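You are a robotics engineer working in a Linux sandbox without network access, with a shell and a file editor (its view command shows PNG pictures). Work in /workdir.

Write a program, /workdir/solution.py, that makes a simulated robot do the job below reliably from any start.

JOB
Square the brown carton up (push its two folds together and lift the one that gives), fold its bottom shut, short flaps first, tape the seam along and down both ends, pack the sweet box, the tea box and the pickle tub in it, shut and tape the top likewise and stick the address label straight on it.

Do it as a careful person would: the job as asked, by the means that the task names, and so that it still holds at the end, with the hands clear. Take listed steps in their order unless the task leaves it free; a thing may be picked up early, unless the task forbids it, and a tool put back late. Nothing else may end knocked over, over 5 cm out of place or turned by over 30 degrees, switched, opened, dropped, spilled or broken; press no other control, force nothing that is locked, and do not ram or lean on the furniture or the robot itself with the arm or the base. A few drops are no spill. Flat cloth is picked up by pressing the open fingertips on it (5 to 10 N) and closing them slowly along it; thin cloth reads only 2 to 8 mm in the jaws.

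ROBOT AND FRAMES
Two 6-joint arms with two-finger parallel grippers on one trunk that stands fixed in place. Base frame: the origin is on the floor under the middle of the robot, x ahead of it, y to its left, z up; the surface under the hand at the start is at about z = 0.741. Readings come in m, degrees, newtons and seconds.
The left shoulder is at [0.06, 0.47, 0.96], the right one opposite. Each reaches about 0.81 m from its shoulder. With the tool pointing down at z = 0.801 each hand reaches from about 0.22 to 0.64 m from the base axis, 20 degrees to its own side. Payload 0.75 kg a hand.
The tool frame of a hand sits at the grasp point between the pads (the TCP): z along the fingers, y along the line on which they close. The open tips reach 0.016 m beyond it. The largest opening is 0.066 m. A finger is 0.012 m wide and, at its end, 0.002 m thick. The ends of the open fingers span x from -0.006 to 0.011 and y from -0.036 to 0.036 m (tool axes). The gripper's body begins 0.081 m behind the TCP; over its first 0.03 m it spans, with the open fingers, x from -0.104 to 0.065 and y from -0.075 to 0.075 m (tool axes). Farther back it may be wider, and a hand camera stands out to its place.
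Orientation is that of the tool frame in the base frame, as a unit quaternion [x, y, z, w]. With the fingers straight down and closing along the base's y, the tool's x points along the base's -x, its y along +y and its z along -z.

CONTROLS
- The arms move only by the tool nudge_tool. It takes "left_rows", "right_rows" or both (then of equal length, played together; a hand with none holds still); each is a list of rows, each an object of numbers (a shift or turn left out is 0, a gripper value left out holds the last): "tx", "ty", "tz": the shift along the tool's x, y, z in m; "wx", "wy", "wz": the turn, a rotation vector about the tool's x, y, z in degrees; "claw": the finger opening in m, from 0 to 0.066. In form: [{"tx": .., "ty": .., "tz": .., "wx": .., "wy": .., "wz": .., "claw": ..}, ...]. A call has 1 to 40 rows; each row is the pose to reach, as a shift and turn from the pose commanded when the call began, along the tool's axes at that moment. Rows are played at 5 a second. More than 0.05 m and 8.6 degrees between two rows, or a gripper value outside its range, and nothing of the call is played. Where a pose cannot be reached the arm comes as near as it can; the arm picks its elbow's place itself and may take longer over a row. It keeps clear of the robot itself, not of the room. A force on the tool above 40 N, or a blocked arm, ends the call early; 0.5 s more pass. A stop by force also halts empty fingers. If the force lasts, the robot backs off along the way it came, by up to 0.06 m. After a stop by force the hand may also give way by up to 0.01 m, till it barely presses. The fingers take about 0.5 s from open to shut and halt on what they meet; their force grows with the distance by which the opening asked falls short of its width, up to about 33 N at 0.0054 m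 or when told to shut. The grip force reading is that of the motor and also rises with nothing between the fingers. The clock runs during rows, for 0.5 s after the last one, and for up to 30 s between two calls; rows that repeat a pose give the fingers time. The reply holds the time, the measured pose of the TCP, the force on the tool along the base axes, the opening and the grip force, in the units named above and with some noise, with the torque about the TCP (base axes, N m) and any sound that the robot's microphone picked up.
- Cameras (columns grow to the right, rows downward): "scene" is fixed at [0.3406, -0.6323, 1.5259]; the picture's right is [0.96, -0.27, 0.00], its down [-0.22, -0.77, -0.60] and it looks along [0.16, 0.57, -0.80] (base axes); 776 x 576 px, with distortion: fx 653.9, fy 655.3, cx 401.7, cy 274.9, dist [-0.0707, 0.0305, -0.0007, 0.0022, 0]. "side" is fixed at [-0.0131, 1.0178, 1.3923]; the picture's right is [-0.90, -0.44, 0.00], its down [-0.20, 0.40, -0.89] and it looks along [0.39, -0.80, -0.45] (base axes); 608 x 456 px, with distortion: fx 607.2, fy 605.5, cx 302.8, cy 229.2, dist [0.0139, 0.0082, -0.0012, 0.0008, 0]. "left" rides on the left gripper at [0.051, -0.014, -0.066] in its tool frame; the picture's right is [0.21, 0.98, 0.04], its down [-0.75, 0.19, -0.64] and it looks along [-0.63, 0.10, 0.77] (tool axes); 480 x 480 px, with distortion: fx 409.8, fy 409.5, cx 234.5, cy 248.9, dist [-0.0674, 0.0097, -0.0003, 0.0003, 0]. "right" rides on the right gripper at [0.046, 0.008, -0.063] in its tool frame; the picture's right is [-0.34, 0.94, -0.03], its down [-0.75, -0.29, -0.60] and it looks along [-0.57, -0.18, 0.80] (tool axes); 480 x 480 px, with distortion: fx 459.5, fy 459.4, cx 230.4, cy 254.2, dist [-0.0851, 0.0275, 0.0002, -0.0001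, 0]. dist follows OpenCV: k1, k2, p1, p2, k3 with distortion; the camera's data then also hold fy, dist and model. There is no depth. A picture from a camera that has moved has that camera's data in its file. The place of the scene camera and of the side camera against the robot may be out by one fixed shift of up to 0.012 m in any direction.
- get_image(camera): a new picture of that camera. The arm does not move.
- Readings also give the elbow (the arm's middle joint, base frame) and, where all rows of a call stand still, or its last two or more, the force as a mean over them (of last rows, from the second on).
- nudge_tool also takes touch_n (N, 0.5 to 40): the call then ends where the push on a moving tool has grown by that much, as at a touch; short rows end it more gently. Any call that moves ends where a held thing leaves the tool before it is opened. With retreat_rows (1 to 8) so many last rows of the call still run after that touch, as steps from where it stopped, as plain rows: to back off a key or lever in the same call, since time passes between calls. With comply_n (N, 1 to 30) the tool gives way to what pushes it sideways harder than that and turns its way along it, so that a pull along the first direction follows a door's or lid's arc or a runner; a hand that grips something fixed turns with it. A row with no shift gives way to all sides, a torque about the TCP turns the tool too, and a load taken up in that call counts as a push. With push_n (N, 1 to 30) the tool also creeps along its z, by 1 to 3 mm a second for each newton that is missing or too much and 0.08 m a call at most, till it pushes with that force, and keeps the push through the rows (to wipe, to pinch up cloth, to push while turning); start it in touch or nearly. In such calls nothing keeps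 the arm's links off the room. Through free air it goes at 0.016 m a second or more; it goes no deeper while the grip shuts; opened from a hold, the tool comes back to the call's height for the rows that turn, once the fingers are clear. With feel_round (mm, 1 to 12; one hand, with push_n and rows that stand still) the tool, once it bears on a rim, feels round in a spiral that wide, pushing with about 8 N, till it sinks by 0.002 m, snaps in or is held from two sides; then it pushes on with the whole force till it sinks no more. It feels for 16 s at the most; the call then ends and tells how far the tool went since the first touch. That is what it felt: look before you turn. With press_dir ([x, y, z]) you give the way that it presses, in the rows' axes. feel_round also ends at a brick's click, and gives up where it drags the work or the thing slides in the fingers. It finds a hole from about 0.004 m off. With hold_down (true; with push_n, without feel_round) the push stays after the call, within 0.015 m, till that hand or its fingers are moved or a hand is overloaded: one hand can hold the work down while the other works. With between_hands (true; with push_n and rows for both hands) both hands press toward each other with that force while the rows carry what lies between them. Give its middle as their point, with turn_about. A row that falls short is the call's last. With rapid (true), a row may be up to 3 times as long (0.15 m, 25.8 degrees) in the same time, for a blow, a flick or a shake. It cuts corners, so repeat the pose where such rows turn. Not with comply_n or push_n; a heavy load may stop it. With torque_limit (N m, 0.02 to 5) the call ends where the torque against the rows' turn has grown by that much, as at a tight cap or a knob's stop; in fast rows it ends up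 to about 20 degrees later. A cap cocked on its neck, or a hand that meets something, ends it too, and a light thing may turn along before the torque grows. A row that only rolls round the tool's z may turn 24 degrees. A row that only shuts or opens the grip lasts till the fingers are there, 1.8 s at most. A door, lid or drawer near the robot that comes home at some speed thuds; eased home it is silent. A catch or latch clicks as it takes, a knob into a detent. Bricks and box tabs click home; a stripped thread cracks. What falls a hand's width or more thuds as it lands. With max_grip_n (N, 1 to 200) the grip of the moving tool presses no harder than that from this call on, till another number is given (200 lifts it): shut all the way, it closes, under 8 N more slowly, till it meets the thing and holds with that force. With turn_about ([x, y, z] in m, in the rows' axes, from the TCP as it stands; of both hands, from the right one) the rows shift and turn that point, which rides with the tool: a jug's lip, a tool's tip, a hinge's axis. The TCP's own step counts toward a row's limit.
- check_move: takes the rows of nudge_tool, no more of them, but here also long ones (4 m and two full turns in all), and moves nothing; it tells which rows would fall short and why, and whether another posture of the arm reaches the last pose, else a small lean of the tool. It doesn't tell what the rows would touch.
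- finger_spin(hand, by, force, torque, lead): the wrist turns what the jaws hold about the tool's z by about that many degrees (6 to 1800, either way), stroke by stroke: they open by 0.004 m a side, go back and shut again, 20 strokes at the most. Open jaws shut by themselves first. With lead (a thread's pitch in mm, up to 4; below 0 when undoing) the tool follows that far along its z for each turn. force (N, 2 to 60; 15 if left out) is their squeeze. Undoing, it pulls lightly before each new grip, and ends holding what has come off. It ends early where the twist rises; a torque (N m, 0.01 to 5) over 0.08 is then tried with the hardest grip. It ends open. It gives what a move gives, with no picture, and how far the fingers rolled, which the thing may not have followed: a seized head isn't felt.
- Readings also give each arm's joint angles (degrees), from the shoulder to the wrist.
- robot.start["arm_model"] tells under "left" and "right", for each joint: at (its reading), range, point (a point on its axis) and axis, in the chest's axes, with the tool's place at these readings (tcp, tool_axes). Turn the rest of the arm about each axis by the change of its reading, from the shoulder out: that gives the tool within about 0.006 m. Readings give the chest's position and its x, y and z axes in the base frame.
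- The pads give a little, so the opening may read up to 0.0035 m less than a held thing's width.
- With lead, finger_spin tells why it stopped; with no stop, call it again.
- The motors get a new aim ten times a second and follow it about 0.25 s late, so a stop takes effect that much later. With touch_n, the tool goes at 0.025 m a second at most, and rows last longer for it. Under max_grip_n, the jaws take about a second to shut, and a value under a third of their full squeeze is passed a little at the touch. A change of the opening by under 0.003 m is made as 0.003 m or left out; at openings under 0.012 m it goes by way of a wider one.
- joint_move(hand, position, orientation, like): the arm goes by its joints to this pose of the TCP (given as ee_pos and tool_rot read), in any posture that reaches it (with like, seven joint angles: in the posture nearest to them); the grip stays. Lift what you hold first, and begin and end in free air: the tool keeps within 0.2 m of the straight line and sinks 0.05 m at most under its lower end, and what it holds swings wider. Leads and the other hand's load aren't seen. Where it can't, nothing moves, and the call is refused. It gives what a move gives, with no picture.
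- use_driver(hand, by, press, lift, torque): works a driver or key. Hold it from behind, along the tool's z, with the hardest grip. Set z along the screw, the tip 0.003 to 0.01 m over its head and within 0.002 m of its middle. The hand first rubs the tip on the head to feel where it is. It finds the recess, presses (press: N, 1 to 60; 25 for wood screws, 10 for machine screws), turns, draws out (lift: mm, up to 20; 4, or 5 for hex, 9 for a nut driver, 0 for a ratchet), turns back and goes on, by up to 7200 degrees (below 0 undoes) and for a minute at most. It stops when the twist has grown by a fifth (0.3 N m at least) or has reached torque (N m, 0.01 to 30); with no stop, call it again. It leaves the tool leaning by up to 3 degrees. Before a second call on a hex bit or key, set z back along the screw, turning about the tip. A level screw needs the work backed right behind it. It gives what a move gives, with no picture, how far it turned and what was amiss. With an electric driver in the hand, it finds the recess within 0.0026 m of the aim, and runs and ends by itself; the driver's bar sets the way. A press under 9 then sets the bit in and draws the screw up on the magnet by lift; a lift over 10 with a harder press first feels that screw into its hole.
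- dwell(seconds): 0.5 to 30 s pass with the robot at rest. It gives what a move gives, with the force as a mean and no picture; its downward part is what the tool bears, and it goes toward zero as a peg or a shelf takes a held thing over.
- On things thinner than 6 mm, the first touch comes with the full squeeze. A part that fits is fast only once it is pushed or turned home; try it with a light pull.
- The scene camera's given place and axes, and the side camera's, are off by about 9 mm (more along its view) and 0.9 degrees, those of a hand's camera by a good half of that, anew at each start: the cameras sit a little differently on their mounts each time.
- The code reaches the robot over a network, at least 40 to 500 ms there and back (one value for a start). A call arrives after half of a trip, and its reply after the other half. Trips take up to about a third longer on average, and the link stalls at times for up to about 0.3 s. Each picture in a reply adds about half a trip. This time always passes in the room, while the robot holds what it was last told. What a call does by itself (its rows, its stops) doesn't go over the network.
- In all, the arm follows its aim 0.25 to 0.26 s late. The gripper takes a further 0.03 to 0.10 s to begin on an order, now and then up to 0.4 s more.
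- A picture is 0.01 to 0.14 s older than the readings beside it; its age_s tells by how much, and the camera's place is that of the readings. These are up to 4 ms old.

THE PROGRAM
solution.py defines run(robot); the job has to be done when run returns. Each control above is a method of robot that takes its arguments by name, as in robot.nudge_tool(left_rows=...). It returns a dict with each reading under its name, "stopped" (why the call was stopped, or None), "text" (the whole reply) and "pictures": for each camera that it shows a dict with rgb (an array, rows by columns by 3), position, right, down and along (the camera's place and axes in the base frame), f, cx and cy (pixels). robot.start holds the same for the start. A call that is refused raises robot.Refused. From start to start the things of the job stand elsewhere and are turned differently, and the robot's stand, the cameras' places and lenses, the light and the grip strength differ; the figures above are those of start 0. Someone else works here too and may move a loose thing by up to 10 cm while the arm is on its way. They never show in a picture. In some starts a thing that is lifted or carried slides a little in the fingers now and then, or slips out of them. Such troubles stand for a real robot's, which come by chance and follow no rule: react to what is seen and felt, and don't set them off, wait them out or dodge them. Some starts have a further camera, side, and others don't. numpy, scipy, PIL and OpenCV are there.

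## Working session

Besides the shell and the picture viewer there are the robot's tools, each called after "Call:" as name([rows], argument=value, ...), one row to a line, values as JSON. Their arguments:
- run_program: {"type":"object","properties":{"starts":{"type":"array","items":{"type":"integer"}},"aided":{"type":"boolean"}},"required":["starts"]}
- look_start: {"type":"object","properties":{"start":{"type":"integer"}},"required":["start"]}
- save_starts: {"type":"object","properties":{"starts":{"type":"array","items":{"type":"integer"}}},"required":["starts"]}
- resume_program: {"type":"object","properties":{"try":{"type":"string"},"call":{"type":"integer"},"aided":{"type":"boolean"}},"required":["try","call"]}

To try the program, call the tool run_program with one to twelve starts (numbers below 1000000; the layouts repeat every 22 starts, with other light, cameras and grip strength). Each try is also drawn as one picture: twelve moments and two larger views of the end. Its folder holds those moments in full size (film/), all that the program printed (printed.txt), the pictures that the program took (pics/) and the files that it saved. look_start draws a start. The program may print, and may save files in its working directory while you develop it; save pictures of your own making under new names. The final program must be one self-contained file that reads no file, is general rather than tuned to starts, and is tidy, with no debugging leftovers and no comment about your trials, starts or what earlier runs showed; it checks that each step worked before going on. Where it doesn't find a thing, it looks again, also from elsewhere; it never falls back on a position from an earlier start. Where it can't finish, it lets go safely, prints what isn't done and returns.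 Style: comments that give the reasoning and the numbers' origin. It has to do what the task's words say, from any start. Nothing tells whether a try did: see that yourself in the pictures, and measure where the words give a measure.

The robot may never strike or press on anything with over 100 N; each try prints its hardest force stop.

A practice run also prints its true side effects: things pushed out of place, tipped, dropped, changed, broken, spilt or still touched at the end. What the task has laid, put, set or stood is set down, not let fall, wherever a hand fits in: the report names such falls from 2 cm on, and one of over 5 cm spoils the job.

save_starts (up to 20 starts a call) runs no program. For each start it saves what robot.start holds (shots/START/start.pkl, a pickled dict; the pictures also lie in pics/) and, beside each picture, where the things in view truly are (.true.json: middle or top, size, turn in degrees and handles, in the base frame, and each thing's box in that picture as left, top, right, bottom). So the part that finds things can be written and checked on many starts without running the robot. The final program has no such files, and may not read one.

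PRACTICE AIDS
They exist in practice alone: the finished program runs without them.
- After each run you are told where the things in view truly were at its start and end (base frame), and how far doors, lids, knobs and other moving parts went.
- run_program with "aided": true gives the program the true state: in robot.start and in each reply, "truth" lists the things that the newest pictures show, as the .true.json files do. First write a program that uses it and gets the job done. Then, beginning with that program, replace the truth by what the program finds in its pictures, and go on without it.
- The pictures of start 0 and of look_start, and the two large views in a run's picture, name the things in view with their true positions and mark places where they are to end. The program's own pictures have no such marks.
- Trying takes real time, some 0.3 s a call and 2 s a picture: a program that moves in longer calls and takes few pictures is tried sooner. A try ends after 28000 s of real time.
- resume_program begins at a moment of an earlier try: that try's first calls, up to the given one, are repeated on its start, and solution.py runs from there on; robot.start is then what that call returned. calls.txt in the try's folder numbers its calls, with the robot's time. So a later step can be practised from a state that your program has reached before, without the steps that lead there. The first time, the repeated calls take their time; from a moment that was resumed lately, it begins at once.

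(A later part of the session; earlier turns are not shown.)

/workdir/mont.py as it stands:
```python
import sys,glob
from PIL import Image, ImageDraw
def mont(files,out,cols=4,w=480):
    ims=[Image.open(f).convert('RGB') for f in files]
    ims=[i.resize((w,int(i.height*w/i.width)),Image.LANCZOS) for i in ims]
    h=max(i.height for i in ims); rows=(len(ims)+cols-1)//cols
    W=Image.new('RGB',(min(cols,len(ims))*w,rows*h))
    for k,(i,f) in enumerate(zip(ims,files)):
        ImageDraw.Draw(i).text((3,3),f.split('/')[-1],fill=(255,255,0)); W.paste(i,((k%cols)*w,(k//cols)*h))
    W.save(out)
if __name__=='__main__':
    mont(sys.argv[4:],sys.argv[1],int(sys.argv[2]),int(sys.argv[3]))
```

Call:
run_program(starts=[200,201,202,203,204,205,206,207,208,209,210,211])

```text
start 200: the program ran to its end; ended at 1137 s after 607 calls; force stops 0; side effects: none; picture: runs/085_start200/film.png
truly, at the start (base frame, m): brown carton middle [0.401, -0.193, 0.748], turned -75.0 degrees; sweet box middle [0.331, -0.009, 0.765], turned 146.0 degrees; brown carton inside top [0.358, -0.204, 0.824], turned -75.0 degrees; tea box middle [0.418, 0.049, 0.767], turned -93.0 degrees; pickle tub middle [0.377, 0.201, 0.766], turned 176.0 degrees; address label middle [0.532, 0.028, 0.821], turned -98.0 degrees; label feeder middle [0.558, 0.024, 0.783], turned -98.0 degrees; brown carton left bottom flap middle [0.311, -0.185, 0.754], turned to 0.0 degrees (shut 90.0, open 0.0); brown carton front bottom flap middle [0.315, -0.215, 0.748], turned to 0.0 degrees (shut 90.0, open 0.0); brown carton left wall middle [0.394, -0.163, 0.754], turned to 2.0 degrees (shut 90.0, open 0.0); brown carton back bottom flap middle [0.353, -0.36, 0.757], turned to 0.0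 degrees (shut 90.0, open 0.0); brown carton back wall middle [0.439, -0.338, 0.757], turned to 178.0 degrees (shut 90.0, open 0.0); brown carton right bottom flap middle [0.365, -0.388, 0.75], turned to -0.0 degrees (shut 90.0, open 0.0); brown carton left top flap middle [0.476, -0.142, 0.754], turned to 0.0 degrees (shut 90.0, open 0.0); brown carton right wall middle [0.447, -0.367, 0.75], turned to 2.0 degrees (shut 90.0, open 0.0); brown carton front top flap middle [0.487, -0.17, 0.748], turned to 0.0 degrees (shut 90.0, open 0.0)
truly, at the end (base frame, m): brown carton middle [0.339, -0.202, 0.798], turned 145.0 degrees; sweet box middle [0.435, -0.192, 0.772], turned 58.0 degrees; brown carton inside top [0.383, -0.139, 0.754], turned 145.0 degrees; tea box middle [0.307, -0.113, 0.774], turned -122.0 degrees; pickle tub middle [0.364, -0.166, 0.77], turned -58.0 degrees; address label middle [0.403, -0.112, 0.851], turned -123.0 degrees; brown carton front top flap middle [0.361, -0.17, 0.849], turned to 90.2 degrees (shut 90.0, open 0.0); roti cloth middle [0.431, 0.422, 0.765], its own corners [[0.431, 0.465, 0.747], [0.464, 0.404, 0.747], [0.376, 0.346, 0.749], [0.386, 0.463, 0.777]], 17% lying open; brown carton left top flap middle [0.437, -0.177, 0.845], turned to 90.0 degrees (shut 90.0, open 0.0)
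truly, parts that move: brown carton left bottom flap turns from 90 (shut) to 0 (open) degrees: 0 at the start, 0 to 116.4 on the way, 89.7 at the end; brown carton front bottom flap turns from 90 (shut) to 0 (open) degrees: 0 at the start, -1.4 to 90.4 on the way, 90 at the end; brown carton left wall turns from 90 (shut) to 0 (open) degrees: 2 at the start, 2 to 135 on the way, 88.2 at the end; brown carton back bottom flap turns from 90 (shut) to 0 (open) degrees: 0 at the start, -17.9 to 90.9 on the way, 90 at the end; brown carton back wall turns from 90 (shut) to 0 (open) degrees: 178 at the start, 45 to 178 on the way, 91.8 at the end; brown carton right bottom flap turns from 90 (shut) to 0 (open) degrees: -0 at the start, -0 to 102 on the way, 89.7 at the end; brown carton left top flap turns from 90 (shut) to 0 (open) degrees: 0 at the start, -1.5 to 102.1 on the way, 90 at the end; brown carton right wall turns from 90 (shut) to 0 (open) degrees: 2 at the start, 2 to 135 on the way, 88.2 at the end
The carton is packed, taped and labelled.

start 201: the program ran to its end; ended at 1042 s after 590 calls; force stops 0; side effects: none; picture: runs/085_start201/film.png
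truly, at the start (base frame, m): brown carton middle [0.405, -0.103, 0.749], turned -92.0 degrees; sweet box middle [0.532, 0.273, 0.765], turned 119.0 degrees; brown carton inside top [0.36, -0.101, 0.825], turned -92.0 degrees; tea box middle [0.41, 0.282, 0.767], turned 162.0 degrees; pickle tub middle [0.332, 0.08, 0.769], turned -4.0 degrees; address label middle [0.646, 0.107, 0.822], turned -111.0 degrees; brown carton left bottom flap middle [0.321, -0.069, 0.755], turned to 0.0 degrees (shut 90.0, open 0.0); brown carton front bottom flap middle [0.316, -0.099, 0.749], turned to 0.0 degrees (shut 90.0, open 0.0); brown carton back bottom flap middle [0.31, -0.249, 0.758], turned to 0.0 degrees (shut 90.0, open 0.0); brown carton left wall middle [0.406, -0.072, 0.755], turned to 2.0 degrees (shut 90.0, open 0.0); brown carton back wall middle [0.399, -0.252, 0.758], turned to 178.0 degrees (shut 90.0, open 0.0); brown carton right bottom flap middle [0.313, -0.279, 0.751], turned to -0.0 degrees (shut 90.0, open 0.0); brown carton right wall middle [0.397, -0.283, 0.751], turned to 2.0 degrees (shut 90.0, open 0.0); brown carton left top flap middle [0.491, -0.076, 0.755], turned to 0.0 degrees (shut 90.0, open 0.0); brown carton front top flap middle [0.493, -0.106, 0.749], turned to 0.0 degrees (shut 90.0, open 0.0); brown carton back top flap middle [0.487, -0.256, 0.758], turned to 0.0 degrees (shut 90.0, open 0.0)
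truly, at the end (base frame, m): brown carton middle [0.372, -0.11, 0.799], turned 156.0 degrees; sweet box middle [0.463, -0.08, 0.772], turned -110.0 degrees; brown carton inside top [0.404, -0.04, 0.755], turned 156.0 degrees; tea box middle [0.327, -0.034, 0.774], turned 67.0 degrees; pickle tub middle [0.39, -0.075, 0.772], turned 10.0 degrees; address label middle [0.418, -0.012, 0.852], turned -114.0 degrees; red tape gun middle [0.439, -0.451, 0.776], turned 22.0 degrees
truly, parts that move: brown carton left bottom flap turns from 90 (shut) to 0 (open) degrees: 0 at the start, 0 to 116.8 on the way, 89.7 at the end; brown carton front bottom flap turns from 90 (shut) to 0 (open) degrees: 0 at the start, -1 to 90.4 on the way, 90 at the end; brown carton back bottom flap turns from 90 (shut) to 0 (open) degrees: 0 at the start, -17.5 to 90.7 on the way, 90 at the end; brown carton left wall turns from 90 (shut) to 0 (open) degrees: 2 at the start, 2 to 135 on the way, 88.4 at the end; brown carton back wall turns from 90 (shut) to 0 (open) degrees: 178 at the start, 45 to 178 on the way, 91.6 at the end; brown carton right bottom flap turns from 90 (shut) to 0 (open) degrees: -0 at the start, -0 to 102.7 on the way, 89.7 at the end; brown carton right wall turns from 90 (shut) to 0 (open) degrees: 2 at the start, 2 to 135 on the way, 88.4 at the end; brown carton left top flap turns from 90 (shut) to 0 (open) degrees: 0 at the start, -1.4 to 104.4 on the way, 90 at the end
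The carton is packed, taped and labelled.

start 202: the program ran to its end; ended at 1050 s after 616 calls; force stops 0; side effects: none; picture: runs/085_start202/film.png
truly, at the start (base frame, m): brown carton middle [0.538, -0.137, 0.746], turned -122.0 degrees; sweet box middle [0.375, 0.117, 0.762], turned -48.0 degrees; brown carton inside top [0.5, -0.113, 0.823], turned -122.0 degrees; tea box middle [0.613, 0.036, 0.764], turned 155.0 degrees; pickle tub middle [0.493, 0.081, 0.766], turned 138.0 degrees; address label middle [0.533, 0.231, 0.82], turned -112.0 degrees; brown carton back bottom flap middle [0.383, -0.217, 0.755], turned to 0.0 degrees (shut 90.0, open 0.0); brown carton right bottom flap middle [0.37, -0.244, 0.749], turned to -0.0 degrees (shut 90.0, open 0.0); brown carton front bottom flap middle [0.462, -0.09, 0.746], turned to 0.0 degrees (shut 90.0, open 0.0); brown carton back wall middle [0.458, -0.264, 0.755], turned to 178.0 degrees (shut 90.0, open 0.0); brown carton left bottom flap middle [0.482, -0.066, 0.753], turned to 0.0 degrees (shut 90.0, open 0.0); brown carton right wall middle [0.442, -0.29, 0.749], turned to 2.0 degrees (shut 90.0, open 0.0); brown carton left wall middle [0.554, -0.111, 0.753], turned to 2.0 degrees (shut 90.0, open 0.0); brown carton back top flap middle [0.534, -0.311, 0.755], turned to 0.0 degrees (shut 90.0, open 0.0); brown carton right top flap middle [0.514, -0.334, 0.749], turned to -0.0 degrees (shut 90.0, open 0.0); brown carton front top flap middle [0.613, -0.184, 0.746], turned to 0.0 degrees (shut 90.0, open 0.0)
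truly, at the end (base frame, m): brown carton middle [0.423, -0.111, 0.797], turned 147.0 degrees; sweet box middle [0.513, -0.093, 0.769], turned -122.0 degrees; brown carton inside top [0.464, -0.047, 0.752], turned 147.0 degrees; tea box middle [0.399, -0.022, 0.771], turned -127.0 degrees; pickle tub middle [0.446, -0.074, 0.769], turned -122.0 degrees; address label middle [0.481, -0.021, 0.849], turned -122.0 degrees
truly, parts that move: brown carton back bottom flap turns from 90 (shut) to 0 (open) degrees: 0 at the start, -14.5 to 90.7 on the way, 90 at the end; brown carton right bottom flap turns from 90 (shut) to 0 (open) degrees: -0 at the start, -0 to 102.9 on the way, 89.7 at the end; brown carton front bottom flap turns from 90 (shut) to 0 (open) degrees: 0 at the start, -1 to 90.4 on the way, 90 at the end; brown carton back wall turns from 90 (shut) to 0 (open) degrees: 178 at the start, 45 to 178 on the way, 90.9 at the end; brown carton left bottom flap turns from 90 (shut) to 0 (open) degrees: 0 at the start, -1.4 to 116.2 on the way, 89.7 at the end; brown carton right wall turns from 90 (shut) to 0 (open) degrees: 2 at the start, 2 to 135 on the way, 89.1 at the end; brown carton left wall turns from 90 (shut) to 0 (open) degrees: 2 at the start, 2 to 135 on the way, 89.1 at the end; brown carton back top flap turns from 90 (shut) to 0 (open) degrees: 0 at the start, -88.1 to 90.7 on the way, 90.3 at the end
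The carton is packed, taped and labelled.

start 203: the program ran to its end; ended at 1113 s after 579 calls; force stops 0; side effects: none; picture: runs/085_start203/film.png
truly, at the start (base frame, m): brown carton middle [0.46, -0.073, 0.741], turned -63.0 degrees; sweet box middle [0.355, 0.15, 0.758], turned 68.0 degrees; brown carton inside top [0.42, -0.093, 0.818], turned -63.0 degrees; tea box middle [0.459, 0.303, 0.76], turned 101.0 degrees; pickle tub middle [0.37, 0.286, 0.76], turned 48.0 degrees; address label middle [0.635, 0.13, 0.815], turned -61.0 degrees; brown carton left bottom flap middle [0.371, -0.085, 0.748], turned to 0.0 degrees (shut 90.0, open 0.0); brown carton front bottom flap middle [0.381, -0.113, 0.741], turned to 0.0 degrees (shut 90.0, open 0.0); brown carton left wall middle [0.446, -0.046, 0.748], turned to 2.0 degrees (shut 90.0, open 0.0); brown carton left top flap middle [0.522, -0.007, 0.748], turned to 0.0 degrees (shut 90.0, open 0.0); label feeder middle [0.658, 0.143, 0.777], turned -61.0 degrees; brown carton back bottom flap middle [0.449, -0.247, 0.75], turned to 0.0 degrees (shut 90.0, open 0.0); brown carton front top flap middle [0.539, -0.032, 0.741], turned to 0.0 degrees (shut 90.0, open 0.0); brown carton right bottom flap middle [0.467, -0.272, 0.744], turned to -0.0 degrees (shut 90.0, open 0.0); brown carton back wall middle [0.528, -0.206, 0.75], turned to 178.0 degrees (shut 90.0, open 0.0); brown carton right wall middle [0.542, -0.233, 0.744], turned to 2.0 degrees (shut 90.0, open 0.0)
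truly, at the end (base frame, m): brown carton middle [0.399, -0.104, 0.792], turned 157.0 degrees; sweet box middle [0.488, -0.081, 0.765], turned 71.0 degrees; brown carton inside top [0.43, -0.033, 0.747], turned 157.0 degrees; tea box middle [0.356, -0.019, 0.768], turned -115.0 degrees; pickle tub middle [0.418, -0.067, 0.763], turned 116.0 degrees; address label middle [0.448, -0.002, 0.844], turned -111.0 degrees
truly, parts that move: brown carton left bottom flap turns from 90 (shut) to 0 (open) degrees: 0 at the start, 0 to 115.6 on the way, 89.7 at the end; brown carton front bottom flap turns from 90 (shut) to 0 (open) degrees: 0 at the start, -1.2 to 90.4 on the way, 90 at the end; brown carton left wall turns from 90 (shut) to 0 (open) degrees: 2 at the start, 2 to 135 on the way, 89.4 at the end; brown carton left top flap turns from 90 (shut) to 0 (open) degrees: 0 at the start, -1.5 to 105.5 on the way, 90 at the end; brown carton back bottom flap turns from 90 (shut) to 0 (open) degrees: 0 at the start, -24.3 to 91 on the way, 90 at the end; brown carton front top flap turns from 90 (shut) to 0 (open) degrees: 0 at the start, -89.4 to 90.4 on the way, 90.2 at the end; brown carton right bottom flap turns from 90 (shut) to 0 (open) degrees: -0 at the start, -0 to 102.4 on the way, 89.7 at the end; brown carton back wall turns from 90 (shut) to 0 (open) degrees: 178 at the start, 45 to 178 on the way, 90.6 at the end
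The carton is packed, taped and labelled.

start 204: the program ran to its end; ended at 1016 s after 565 calls; force stops 0; side effects: none; picture: runs/085_start204/film.png
truly, at the start (base frame, m): brown carton middle [0.528, -0.147, 0.746], turned -73.0 degrees; sweet box middle [0.396, 0.002, 0.763], turned 3.0 degrees; brown carton inside top [0.485, -0.16, 0.823], turned -73.0 degrees; tea box middle [0.412, 0.262, 0.765], turned -173.0 degrees; pickle tub middle [0.303, 0.136, 0.767], turned -161.0 degrees; address label middle [0.582, 0.144, 0.82], turned -110.0 degrees; brown carton left bottom flap middle [0.438, -0.143, 0.753], turned to 0.0 degrees (shut 90.0, open 0.0); brown carton front bottom flap middle [0.443, -0.173, 0.746], turned to 0.0 degrees (shut 90.0, open 0.0); brown carton left wall middle [0.519, -0.118, 0.753], turned to 2.0 degrees (shut 90.0, open 0.0); brown carton back bottom flap middle [0.486, -0.316, 0.755], turned to 0.0 degrees (shut 90.0, open 0.0); brown carton right bottom flap middle [0.499, -0.344, 0.749], turned to -0.0 degrees (shut 90.0, open 0.0); brown carton left top flap middle [0.6, -0.093, 0.753], turned to 0.0 degrees (shut 90.0, open 0.0); brown carton back wall middle [0.571, -0.29, 0.755], turned to 178.0 degrees (shut 90.0, open 0.0); brown carton front top flap middle [0.613, -0.121, 0.746], turned to 0.0 degrees (shut 90.0, open 0.0); brown carton right wall middle [0.58, -0.319, 0.749], turned to 2.0 degrees (shut 90.0, open 0.0); brown carton back top flap middle [0.656, -0.264, 0.755], turned to 0.0 degrees (shut 90.0, open 0.0)
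truly, at the end (base frame, m): brown carton middle [0.38, -0.084, 0.797], turned -174.0 degrees; sweet box middle [0.553, 0.307, 0.763], turned -18.0 degrees; brown carton inside top [0.372, -0.007, 0.752], turned -174.0 degrees; tea box middle [0.582, 0.496, 0.765], turned -178.0 degrees; pickle tub middle [0.299, 0.622, 0.767], turned -124.0 degrees; address label middle [0.582, 0.144, 0.82], turned -110.0 degrees; roti cloth middle [0.409, 0.44, 0.763], its own corners [[0.406, 0.484, 0.745], [0.443, 0.425, 0.745], [0.359, 0.362, 0.747], [0.361, 0.479, 0.775]], 17% lying open
truly, parts that move: brown carton left bottom flap turns from 90 (shut) to 0 (open) degrees: 0 at the start, -1.2 to 116.7 on the way, 89.9 at the end; brown carton front bottom flap turns from 90 (shut) to 0 (open) degrees: 0 at the start, -1.5 to 90.4 on the way, 90.2 at the end; brown carton left wall turns from 90 (shut) to 0 (open) degrees: 2 at the start, 2 to 135 on the way, 88 at the end; brown carton back bottom flap turns from 90 (shut) to 0 (open) degrees: 0 at the start, -23.5 to 90.8 on the way, 90.2 at the end; brown carton right bottom flap turns from 90 (shut) to 0 (open) degrees: -0 at the start, -0 to 102.1 on the way, 89.9 at the end; brown carton left top flap turns from 90 (shut) to 0 (open) degrees: 0 at the start, -1.4 to 0 on the way, -1.4 at the end; brown carton back wall turns from 90 (shut) to 0 (open) degrees: 178 at the start, 45 to 178 on the way, 92 at the end; brown carton front top flap turns from 90 (shut) to 0 (open) degrees: 0 at the start, -89.7 to 3.3 on the way, -49.7 at the end
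Trouble with spreading its top flaps: the carton is not to be seen as it should be
Trouble with spreading its top flaps: the carton is not to be seen as it should be
Trouble with spreading its top flaps: the carton is not to be seen as it should be
Trouble with spreading its top flaps: the carton is not to be seen as it should be
Not done: spreading its top flaps, packing the sweet box, packing the tea box, packing the pickle tub, setting it in place again, shutting the top, taping the top, sticking the label on

start 205: the program ran to its end; ended at 1090 s after 644 calls; force stops 0; side effects: none; picture: runs/085_start205/film.png
truly, at the start (base frame, m): brown carton middle [0.36, -0.242, 0.747], turned -69.0 degrees; sweet box middle [0.501, -0.094, 0.763], turned 16.0 degrees; brown carton inside top [0.318, -0.257, 0.823], turned -69.0 degrees; tea box middle [0.351, 0.102, 0.765], turned -169.0 degrees; pickle tub middle [0.323, 0.021, 0.767], turned -96.0 degrees; address label middle [0.506, 0.092, 0.82], turned -59.0 degrees; label feeder middle [0.529, 0.106, 0.782], turned -59.0 degrees; brown carton left top flap middle [0.429, -0.183, 0.753], turned to 0.0 degrees (shut 90.0, open 0.0); brown carton left wall middle [0.349, -0.213, 0.753], turned to 2.0 degrees (shut 90.0, open 0.0); brown carton back wall middle [0.414, -0.382, 0.756], turned to 178.0 degrees (shut 90.0, open 0.0); brown carton front top flap middle [0.443, -0.21, 0.747], turned to 0.0 degrees (shut 90.0, open 0.0); brown carton back top flap middle [0.497, -0.35, 0.756], turned to 0.0 degrees (shut 90.0, open 0.0); brown carton back bottom flap middle [0.331, -0.413, 0.756], turned to 0.0 degrees (shut 90.0, open 0.0); brown carton left bottom flap middle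 [0.27, -0.244, 0.753], turned to 0.0 degrees (shut 90.0, open 0.0); brown carton front bottom flap middle [0.277, -0.273, 0.747], turned to 0.0 degrees (shut 90.0, open 0.0); leaflet middle [0.711, -0.368, 0.878], turned -88.0 degrees
truly, at the end (base frame, m): brown carton middle [0.342, -0.151, 0.797], turned 154.0 degrees; sweet box middle [0.429, -0.115, 0.771], turned 69.0 degrees; brown carton inside top [0.376, -0.082, 0.753], turned 154.0 degrees; tea box middle [0.3, -0.071, 0.773], turned -118.0 degrees; pickle tub middle [0.354, -0.122, 0.77], turned -43.0 degrees; address label middle [0.396, -0.052, 0.85], turned -113.0 degrees; roti cloth middle [0.437, 0.401, 0.764], its own corners [[0.441, 0.444, 0.746], [0.469, 0.381, 0.746], [0.377, 0.33, 0.748], [0.395, 0.445, 0.776]], 17% lying open; red tape gun middle [0.446, -0.586, 0.774], turned 15.0 degrees
truly, parts that move: brown carton left top flap turns from 90 (shut) to 0 (open) degrees: 0 at the start, -1.4 to 99.2 on the way, 90 at the end; brown carton left wall turns from 90 (shut) to 0 (open) degrees: 2 at the start, 2 to 135 on the way, 87.5 at the end; brown carton back wall turns from 90 (shut) to 0 (open) degrees: 178 at the start, 45 to 178 on the way, 92.5 at the end; brown carton front top flap turns from 90 (shut) to 0 (open) degrees: 0 at the start, -85.8 to 90.4 on the way, 90.2 at the end; brown carton back top flap turns from 90 (shut) to 0 (open) degrees: 0 at the start, -88.6 to 90.8 on the way, 90.3 at the end; brown carton back bottom flap turns from 90 (shut) to 0 (open) degrees: 0 at the start, -21.2 to 90.7 on the way, 90 at the end; brown carton left bottom flap turns from 90 (shut) to 0 (open) degrees: 0 at the start, 0 to 115.1 on the way, 89.7 at the end; brown carton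 front bottom flap turns from 90 (shut) to 0 (open) degrees: 0 at the start, -1.6 to 90.6 on the way, 90 at the end
The carton is packed, taped and labelled.

start 206: the program ran to its end; ended at 1240 s after 724 calls; force stops 0; side effects: none; picture: runs/085_start206/film.png
truly, at the start (base frame, m): brown carton middle [0.351, -0.248, 0.743], turned -106.0 degrees; sweet box middle [0.34, 0.116, 0.759], turned 96.0 degrees; brown carton inside top [0.308, -0.235, 0.82], turned -106.0 degrees; tea box middle [0.413, 0.008, 0.761], turned 146.0 degrees; pickle tub middle [0.288, -0.042, 0.764], turned -104.0 degrees; address label middle [0.539, -0.07, 0.817], turned -96.0 degrees; leaflet middle [0.577, -0.415, 0.874], turned -99.0 degrees; brown carton back top flap middle [0.395, -0.416, 0.752], turned to 0.0 degrees (shut 90.0, open 0.0); brown carton right top flap middle [0.383, -0.444, 0.746], turned to -0.0 degrees (shut 90.0, open 0.0); brown carton back wall middle [0.31, -0.392, 0.752], turned to 178.0 degrees (shut 90.0, open 0.0); brown carton right wall middle [0.301, -0.421, 0.746], turned to 2.0 degrees (shut 90.0, open 0.0); brown carton front top flap middle [0.436, -0.272, 0.743], turned to 0.0 degrees (shut 90.0, open 0.0); label feeder middle [0.565, -0.073, 0.779], turned -96.0 degrees; brown carton left top flap middle [0.441, -0.242, 0.75], turned to 0.0 degrees (shut 90.0, open 0.0); brown carton left bottom flap middle [0.278, -0.195, 0.75], turned to 0.0 degrees (shut 90.0, open 0.0); brown carton back bottom flap middle [0.224, -0.367, 0.752], turned to 0.0 degrees (shut 90.0, open 0.0)
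truly, at the end (base frame, m): brown carton middle [0.307, -0.185, 0.794], turned 126.0 degrees; sweet box middle [0.398, -0.199, 0.766], turned 38.0 degrees; brown carton inside top [0.37, -0.14, 0.749], turned 126.0 degrees; tea box middle [0.304, -0.101, 0.768], turned 38.0 degrees; pickle tub middle [0.35, -0.153, 0.768], turned -61.0 degrees; address label middle [0.391, -0.127, 0.847], turned -144.0 degrees; brown carton left top flap middle [0.409, -0.196, 0.841], turned to 90.0 degrees (shut 90.0, open 0.0); brown carton front top flap middle [0.338, -0.163, 0.844], turned to 90.2 degrees (shut 90.0, open 0.0); leaflet middle [0.577, -0.415, 0.874], turned -99.0 degrees; brown carton left wall middle [0.432, -0.227, 0.794], turned to 89.5 degrees (shut 90.0, open 0.0)
truly, parts that move: brown carton back top flap turns from 90 (shut) to 0 (open) degrees: 0 at the start, -85 to 91.1 on the way, 90.3 at the end; brown carton right top flap turns from 90 (shut) to 0 (open) degrees: -0 at the start, -0.9 to 117 on the way, 90 at the end; brown carton back wall turns from 90 (shut) to 0 (open) degrees: 178 at the start, 45 to 178 on the way, 90.5 at the end; brown carton right wall turns from 90 (shut) to 0 (open) degrees: 2 at the start, 2 to 135 on the way, 89.5 at the end; brown carton front top flap turns from 90 (shut) to 0 (open) degrees: 0 at the start, -91.8 to 90.4 on the way, 90.2 at the end; brown carton left top flap turns from 90 (shut) to 0 (open) degrees: 0 at the start, -0.3 to 105.5 on the way, 90 at the end; brown carton left bottom flap turns from 90 (shut) to 0 (open) degrees: 0 at the start, 0 to 114.5 on the way, 89.7 at the end; brown carton back bottom flap turns from 90 (shut) to 0 (open) degrees: 0 at the start, -1.3 to 91 on the way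, 90 at the end
The carton is packed, taped and labelled.

start 207: the program ran to its end; ended at 1256 s after 654 calls; force stops 0; side effects: none; picture: runs/085_start207/film.png
truly, at the start (base frame, m): brown carton middle [0.508, -0.109, 0.735], turned -87.0 degrees; sweet box middle [0.395, 0.14, 0.751], turned 94.0 degrees; brown carton inside top [0.464, -0.112, 0.811], turned -87.0 degrees; tea box middle [0.48, 0.126, 0.753], turned 64.0 degrees; pickle tub middle [0.46, 0.28, 0.755], turned -17.0 degrees; address label middle [0.644, 0.198, 0.808], turned -82.0 degrees; brown carton left bottom flap middle [0.422, -0.084, 0.741], turned to 0.0 degrees (shut 90.0, open 0.0); brown carton front bottom flap middle [0.42, -0.114, 0.735], turned to 0.0 degrees (shut 90.0, open 0.0); brown carton left wall middle [0.507, -0.079, 0.741], turned to 2.0 degrees (shut 90.0, open 0.0); brown carton back bottom flap middle [0.428, -0.264, 0.744], turned to 0.0 degrees (shut 90.0, open 0.0); label feeder middle [0.669, 0.202, 0.77], turned -82.0 degrees; brown carton right bottom flap middle [0.433, -0.293, 0.737], turned to -0.0 degrees (shut 90.0, open 0.0); brown carton back wall middle [0.517, -0.259, 0.744], turned to 178.0 degrees (shut 90.0, open 0.0); roti cloth middle [0.527, 0.499, 0.752], its own corners [[0.53, 0.542, 0.734], [0.559, 0.48, 0.734], [0.469, 0.426, 0.736], [0.484, 0.542, 0.764]], 17% lying open; brown carton left top flap middle [0.592, -0.074, 0.741], turned to 0.0 degrees (shut 90.0, open 0.0); brown carton right wall middle [0.518, -0.289, 0.737], turned to 2.0 degrees (shut 90.0, open 0.0)
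truly, at the end (base frame, m): brown carton middle [0.423, -0.114, 0.785], turned 146.0 degrees; sweet box middle [0.512, -0.108, 0.758], turned 56.0 degrees; brown carton inside top [0.465, -0.05, 0.741], turned 146.0 degrees; tea box middle [0.393, -0.035, 0.76], turned 60.0 degrees; pickle tub middle [0.455, -0.068, 0.758], turned 2.0 degrees; address label middle [0.483, -0.021, 0.839], turned -123.0 degrees
truly, parts that move: brown carton left bottom flap turns from 90 (shut) to 0 (open) degrees: 0 at the start, -0.9 to 116.1 on the way, 89.7 at the end; brown carton front bottom flap turns from 90 (shut) to 0 (open) degrees: 0 at the start, -1.5 to 90.4 on the way, 90 at the end; brown carton left wall turns from 90 (shut) to 0 (open) degrees: 2 at the start, 2 to 135 on the way, 88.2 at the end; brown carton back bottom flap turns from 90 (shut) to 0 (open) degrees: 0 at the start, -18.6 to 90.9 on the way, 90 at the end; brown carton right bottom flap turns from 90 (shut) to 0 (open) degrees: -0 at the start, -0 to 102.4 on the way, 89.7 at the end; brown carton back wall turns from 90 (shut) to 0 (open) degrees: 178 at the start, 45 to 178 on the way, 91.8 at the end; brown carton left top flap turns from 90 (shut) to 0 (open) degrees: 0 at the start, -1.5 to 105.4 on the way, 90 at the end; brown carton right wall turns from 90 (shut) to 0 (open) degrees: 2 at the start, 2 to 135 on the way, 88.2 at the end
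Trouble with turning the carton over: the right arm cannot go on: it found no way there; nothing moved
The carton is packed, taped and labelled.

start 208: the program ran to its end; ended at 1103 s after 671 calls; force stops 0; side effects: none; picture: runs/085_start208/film.png
truly, at the start (base frame, m): brown carton middle [0.44, -0.124, 0.75], turned -70.0 degrees; sweet box middle [0.347, 0.195, 0.767], turned 82.0 degrees; brown carton inside top [0.398, -0.139, 0.826], turned -70.0 degrees; tea box middle [0.506, 0.201, 0.769], turned -98.0 degrees; pickle tub middle [0.495, 0.109, 0.769], turned -91.0 degrees; address label middle [0.652, 0.166, 0.823], turned -78.0 degrees; brown carton left bottom flap middle [0.35, -0.125, 0.756], turned to 0.0 degrees (shut 90.0, open 0.0); brown carton front bottom flap middle [0.356, -0.154, 0.75], turned to 0.0 degrees (shut 90.0, open 0.0); brown carton left wall middle [0.43, -0.096, 0.756], turned to 2.0 degrees (shut 90.0, open 0.0); brown carton back bottom flap middle [0.407, -0.295, 0.759], turned to 0.0 degrees (shut 90.0, open 0.0); brown carton left top flap middle [0.51, -0.067, 0.756], turned to 0.0 degrees (shut 90.0, open 0.0); brown carton back wall middle [0.491, -0.265, 0.759], turned to 178.0 degrees (shut 90.0, open 0.0); brown carton right bottom flap middle [0.421, -0.322, 0.752], turned to -0.0 degrees (shut 90.0, open 0.0); brown carton front top flap middle [0.524, -0.094, 0.75], turned to 0.0 degrees (shut 90.0, open 0.0); brown carton right wall middle [0.501, -0.293, 0.752], turned to 2.0 degrees (shut 90.0, open 0.0); brown carton back top flap middle [0.575, -0.235, 0.759], turned to 0.0 degrees (shut 90.0, open 0.0)
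truly, at the end (base frame, m): brown carton middle [0.411, -0.107, 0.8], turned 146.0 degrees; sweet box middle [0.502, -0.1, 0.774], turned 58.0 degrees; brown carton inside top [0.455, -0.043, 0.756], turned 146.0 degrees; tea box middle [0.382, -0.022, 0.776], turned -124.0 degrees; pickle tub middle [0.431, -0.079, 0.773], turned -110.0 degrees; address label middle [0.473, -0.015, 0.853], turned -123.0 degrees; roti cloth middle [0.454, 0.511, 0.767], its own corners [[0.451, 0.555, 0.749], [0.489, 0.497, 0.749], [0.406, 0.432, 0.751], [0.406, 0.549, 0.779]], 17% lying open
truly, parts that move: brown carton left bottom flap turns from 90 (shut) to 0 (open) degrees: 0 at the start, -0.2 to 116.8 on the way, 89.7 at the end; brown carton front bottom flap turns from 90 (shut) to 0 (open) degrees: 0 at the start, -1.3 to 90.4 on the way, 90 at the end; brown carton left wall turns from 90 (shut) to 0 (open) degrees: 2 at the start, 2 to 135 on the way, 87.5 at the end; brown carton back bottom flap turns from 90 (shut) to 0 (open) degrees: 0 at the start, -23.6 to 90.5 on the way, 90 at the end; brown carton left top flap turns from 90 (shut) to 0 (open) degrees: 0 at the start, -1.5 to 105.6 on the way, 90 at the end; brown carton back wall turns from 90 (shut) to 0 (open) degrees: 178 at the start, 45 to 178 on the way, 92.5 at the end; brown carton right bottom flap turns from 90 (shut) to 0 (open) degrees: -0 at the start, -0 to 103 on the way, 89.7 at the end; brown carton front top flap turns from 90 (shut) to 0 (open) degrees: 0 at the start, -91.5 to 90.4 on the way, 90.2 at the end
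The carton is packed, taped and labelled.

start 209: the program ran to its end; ended at 1306 s after 658 calls; force stops 0; side effects: none; picture: runs/085_start209/film.png
truly, at the start (base frame, m): brown carton middle [0.301, -0.249, 0.745], turned -80.0 degrees; sweet box middle [0.328, 0.031, 0.76], turned -95.0 degrees; brown carton inside top [0.258, -0.256, 0.821], turned -80.0 degrees; tea box middle [0.39, -0.083, 0.762], turned -127.0 degrees; pickle tub middle [0.402, 0.139, 0.764], turned 158.0 degrees; address label middle [0.588, -0.056, 0.818], turned -94.0 degrees; leaflet middle [0.679, -0.404, 0.876], turned -109.0 degrees; brown carton back top flap middle [0.414, -0.381, 0.754], turned to 0.0 degrees (shut 90.0, open 0.0); brown carton back wall middle [0.327, -0.396, 0.754], turned to 178.0 degrees (shut 90.0, open 0.0); red tape gun middle [0.311, -0.605, 0.772], turned -43.0 degrees; brown carton left top flap middle [0.38, -0.205, 0.751], turned to 0.0 degrees (shut 90.0, open 0.0); brown carton left wall middle [0.296, -0.219, 0.751], turned to 2.0 degrees (shut 90.0, open 0.0); brown carton back bottom flap middle [0.239, -0.411, 0.754], turned to 0.0 degrees (shut 90.0, open 0.0); brown carton front top flap middle [0.389, -0.234, 0.745], turned to 0.0 degrees (shut 90.0, open 0.0); label feeder middle [0.614, -0.058, 0.78], turned -94.0 degrees; brown carton left bottom flap middle [0.213, -0.233, 0.751], turned to 0.0 degrees (shut 90.0, open 0.0)
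truly, at the end (base frame, m): brown carton middle [0.347, -0.228, 0.795], turned 154.0 degrees; sweet box middle [0.43, -0.2, 0.767], turned -110.0 degrees; tea box middle [0.307, -0.143, 0.769], turned -118.0 degrees; pickle tub middle [0.364, -0.187, 0.768], turned -163.0 degrees; address label middle [0.398, -0.128, 0.848], turned -115.0 degrees; brown carton front top flap middle [0.364, -0.194, 0.846], turned to 90.2 degrees (shut 90.0, open 0.0); red tape gun middle [0.324, -0.608, 0.772], turned -43.0 degrees; brown carton left top flap middle [0.44, -0.19, 0.842], turned to 90.0 degrees (shut 90.0, open 0.0)
truly, parts that move: brown carton back top flap turns from 90 (shut) to 0 (open) degrees: 0 at the start, -88.7 to 90.4 on the way, 90.3 at the end; brown carton back wall turns from 90 (shut) to 0 (open) degrees: 178 at the start, 45 to 178 on the way, 92.4 at the end; brown carton left top flap turns from 90 (shut) to 0 (open) degrees: 0 at the start, -1.4 to 95.1 on the way, 90 at the end; brown carton left wall turns from 90 (shut) to 0 (open) degrees: 2 at the start, 2 to 135 on the way, 87.6 at the end; brown carton back bottom flap turns from 90 (shut) to 0 (open) degrees: 0 at the start, -14.2 to 90.6 on the way, 90 at the end; brown carton front top flap turns from 90 (shut) to 0 (open) degrees: 0 at the start, -87.3 to 90.3 on the way, 90.2 at the end; brown carton left bottom flap turns from 90 (shut) to 0 (open) degrees: 0 at the start, 0 to 116.3 on the way, 89.7 at the end; brown carton front bottom flap turns from 90 (shut) to 0 (open) degrees: 0 at the start, -1.3 to 90.3 on the way, 90 at the end
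The carton is packed, taped and labelled.

start 210: the program ran to its end; ended at 1121 s after 657 calls; force stops 0; side effects: none; picture: runs/085_start210/film.png
truly, at the start (base frame, m): brown carton middle [0.521, -0.136, 0.739], turned -100.0 degrees; sweet box middle [0.503, 0.224, 0.755], turned 170.0 degrees; brown carton inside top [0.477, -0.128, 0.816], turned -100.0 degrees; tea box middle [0.677, 0.255, 0.757], turned -166.0 degrees; pickle tub middle [0.443, 0.086, 0.758], turned -101.0 degrees; address label middle [0.617, 0.14, 0.813], turned -81.0 degrees; brown carton left bottom flap middle [0.443, -0.092, 0.746], turned to 0.0 degrees (shut 90.0, open 0.0); brown carton front bottom flap middle [0.434, -0.121, 0.739], turned to 0.0 degrees (shut 90.0, open 0.0); brown carton back bottom flap middle [0.409, -0.269, 0.748], turned to 0.0 degrees (shut 90.0, open 0.0); brown carton left wall middle [0.526, -0.106, 0.746], turned to 2.0 degrees (shut 90.0, open 0.0); brown carton right bottom flap middle [0.407, -0.299, 0.742], turned to -0.0 degrees (shut 90.0, open 0.0); brown carton back wall middle [0.496, -0.284, 0.748], turned to 178.0 degrees (shut 90.0, open 0.0); brown carton right wall middle [0.491, -0.314, 0.742], turned to 2.0 degrees (shut 90.0, open 0.0); brown carton left top flap middle [0.61, -0.121, 0.746], turned to 0.0 degrees (shut 90.0, open 0.0); brown carton front top flap middle [0.609, -0.151, 0.739], turned to 0.0 degrees (shut 90.0, open 0.0); brown carton back top flap middle [0.584, -0.299, 0.748], turned to 0.0 degrees (shut 90.0, open 0.0)
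truly, at the end (base frame, m): brown carton middle [0.411, -0.11, 0.79], turned 146.0 degrees; sweet box middle [0.502, -0.093, 0.762], turned 58.0 degrees; brown carton inside top [0.454, -0.046, 0.745], turned 146.0 degrees; pickle tub middle [0.436, -0.072, 0.761], turned -67.0 degrees; address label middle [0.475, -0.018, 0.843], turned -122.0 degrees
truly, parts that move: brown carton left bottom flap turns from 90 (shut) to 0 (open) degrees: 0 at the start, -0.6 to 116.9 on the way, 89.7 at the end; brown carton front bottom flap turns from 90 (shut) to 0 (open) degrees: 0 at the start, -0.8 to 90.4 on the way, 90 at the end; brown carton back bottom flap turns from 90 (shut) to 0 (open) degrees: 0 at the start, -23.9 to 90.8 on the way, 90 at the end; brown carton left wall turns from 90 (shut) to 0 (open) degrees: 2 at the start, 2 to 135 on the way, 88.4 at the end; brown carton right bottom flap turns from 90 (shut) to 0 (open) degrees: -0 at the start, -0 to 103.2 on the way, 89.7 at the end; brown carton back wall turns from 90 (shut) to 0 (open) degrees: 178 at the start, 45 to 178 on the way, 91.6 at the end; brown carton right wall turns from 90 (shut) to 0 (open) degrees: 2 at the start, 2 to 135 on the way, 88.4 at the end; brown carton left top flap turns from 90 (shut) to 0 (open) degrees: 0 at the start, -1.5 to 105.7 on the way, 90 at the end
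the tea box slipped out of the hand; trying again
the tea box slipped out of the hand; trying again
The carton is packed, taped and labelled.

start 211: the program ran to its end; ended at 1175 s after 643 calls; force stops 0; side effects: none; picture: runs/085_start211/film.png
truly, at the start (base frame, m): brown carton middle [0.505, -0.108, 0.742], turned -94.0 degrees; sweet box middle [0.43, 0.239, 0.759], turned 173.0 degrees; brown carton inside top [0.461, -0.105, 0.819], turned -94.0 degrees; tea box middle [0.557, 0.237, 0.761], turned 132.0 degrees; pickle tub middle [0.412, 0.088, 0.762], turned -8.0 degrees; address label middle [0.638, 0.138, 0.816], turned -94.0 degrees; brown carton left bottom flap middle [0.423, -0.072, 0.749], turned to 0.0 degrees (shut 90.0, open 0.0); brown carton front bottom flap middle [0.416, -0.102, 0.742], turned to 0.0 degrees (shut 90.0, open 0.0); brown carton back bottom flap middle [0.406, -0.251, 0.751], turned to 0.0 degrees (shut 90.0, open 0.0); brown carton left wall middle [0.507, -0.078, 0.749], turned to 2.0 degrees (shut 90.0, open 0.0); brown carton right bottom flap middle [0.407, -0.281, 0.745], turned to -0.0 degrees (shut 90.0, open 0.0); brown carton back wall middle [0.494, -0.257, 0.751], turned to 178.0 degrees (shut 90.0, open 0.0); label feeder middle [0.664, 0.136, 0.778], turned -94.0 degrees; brown carton right wall middle [0.492, -0.288, 0.745], turned to 2.0 degrees (shut 90.0, open 0.0)
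truly, at the end (base frame, m): brown carton middle [0.415, -0.13, 0.793], turned 156.0 degrees; sweet box middle [0.501, -0.104, 0.766], turned 70.0 degrees; brown carton inside top [0.447, -0.06, 0.748], turned 156.0 degrees; tea box middle [0.366, -0.054, 0.768], turned 67.0 degrees; pickle tub middle [0.434, -0.083, 0.765], turned 135.0 degrees; address label middle [0.459, -0.032, 0.845], turned -114.0 degrees
truly, parts that move: brown carton left bottom flap turns from 90 (shut) to 0 (open) degrees: 0 at the start, -0.2 to 116.7 on the way, 89.7 at the end; brown carton front bottom flap turns from 90 (shut) to 0 (open) degrees: 0 at the start, -1.1 to 90.4 on the way, 90 at the end; brown carton back bottom flap turns from 90 (shut) to 0 (open) degrees: 0 at the start, -21.4 to 90.8 on the way, 90 at the end; brown carton left wall turns from 90 (shut) to 0 (open) degrees: 2 at the start, 2 to 135 on the way, 87.9 at the end; brown carton right bottom flap turns from 90 (shut) to 0 (open) degrees: -0 at the start, -0 to 101.8 on the way, 89.7 at the end; brown carton back wall turns from 90 (shut) to 0 (open) degrees: 178 at the start, 45 to 178 on the way, 92.1 at the end; brown carton right wall turns from 90 (shut) to 0 (open) degrees: 2 at the start, 2 to 135 on the way, 87.9 at the end; brown carton right top flap turns from 90 (shut) to 0 (open) degrees: -0 at the start, -0.6 to 115.2 on the way, 90 at the end
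The carton is packed, taped and labelled.
```

```bash
cd /workdir && ls runs/085_start204 && ls runs/085_start204/pics | grep png | tail -50 | tr '\n' ' '; tail -75 runs/085_start204/calls.txt | cut -c1-130 | head -30
```

```text
calls.txt
film
film.png
pics
printed.txt
solution.py
458_right.png 459_scene.png 462_left.png 465_right.png 466_scene.png 471_left.png 474_right.png 475_scene.png 478_left.png 481_right.png 482_scene.png 485_left.png 488_right.png 489_scene.png 500_left.png 504_right.png 505_scene.png 508_left.png 511_right.png 512_scene.png 515_left.png 518_right.png 519_scene.png 524_left.png 527_right.png 528_scene.png 531_left.png 534_right.png 535_scene.png 538_left.png 541_right.png 542_scene.png 553_left.png 557_right.png 558_scene.png 561_left.png 564_right.png 565_scene.png 568_left.png 571_right.png 572_scene.png 577_left.png 580_right.png 581_scene.png 584_left.png 587_right.png 588_scene.png 591_left.png 594_right.png 595_scene.png 485 873.6 s joint_move
486 874.9 s dwell
487 875.2 s get_image
488 875.6 s get_image
489 879.7 s joint_move
490 881.0 s dwell
491 881.2 s get_image
492 883.0 s joint_move
493 884.3 s dwell
494 884.6 s get_image
495 885.0 s get_image
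496 895.0 s joint_move
497 896.3 s dwell
498 896.6 s get_image
499 898.6 s joint_move
500 899.9 s dwell
501 900.1 s get_image
502 900.6 s get_image
503 909.4 s nudge_tool
504 911.8 s joint_move
505 913.8 s nudge_tool
506 916.4 s joint_move
507 917.8 s nudge_tool
508 923.4 s nudge_tool
509 926.2 s nudge_tool
510 928.2 s nudge_tool
511 930.4 s joint_move
512 931.7 s dwell
513 932.0 s get_image
514 934.1 s nudge_tool
```

View /workdir/runs/085_start204/film.png

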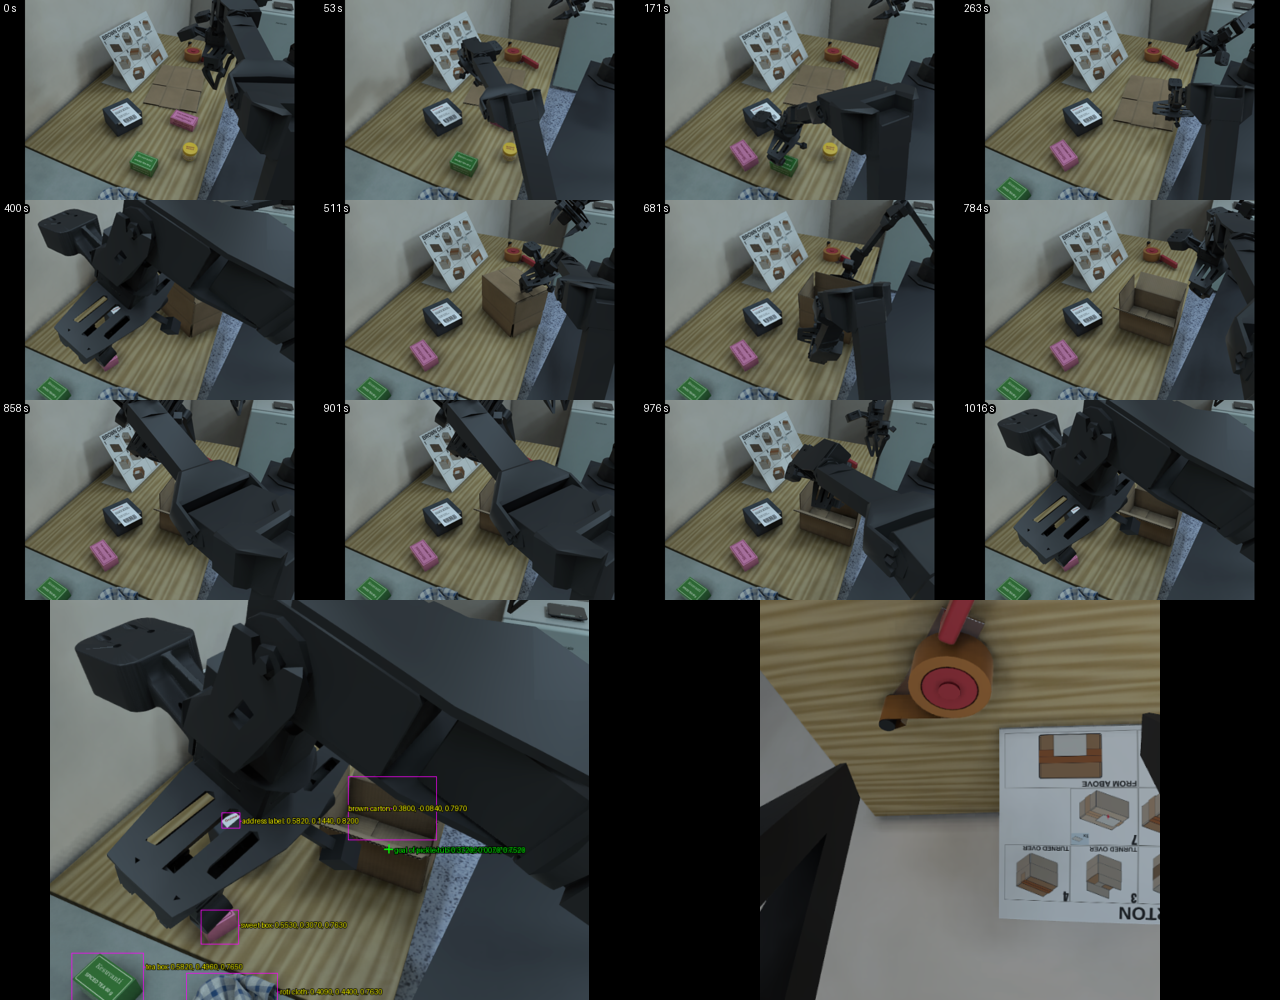

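```bash
cd /workdir && ls runs/085_start204/pics | grep png | awk -F_ '$1>405 && $1<470' | tr '\n' ' '; P=runs/085_start204/pics; python3 mont.py v/a.png 3 520 $(ls $P/*.png | awk -F'[/_]' '$5>440 && $5<467')
```

```text
406_left.png 407_scene.png 430_left.png 434_right.png 435_scene.png 447_left.png 451_right.png 452_scene.png 455_left.png 458_right.png 459_scene.png 462_left.png 465_right.png 466_scene.png 
```

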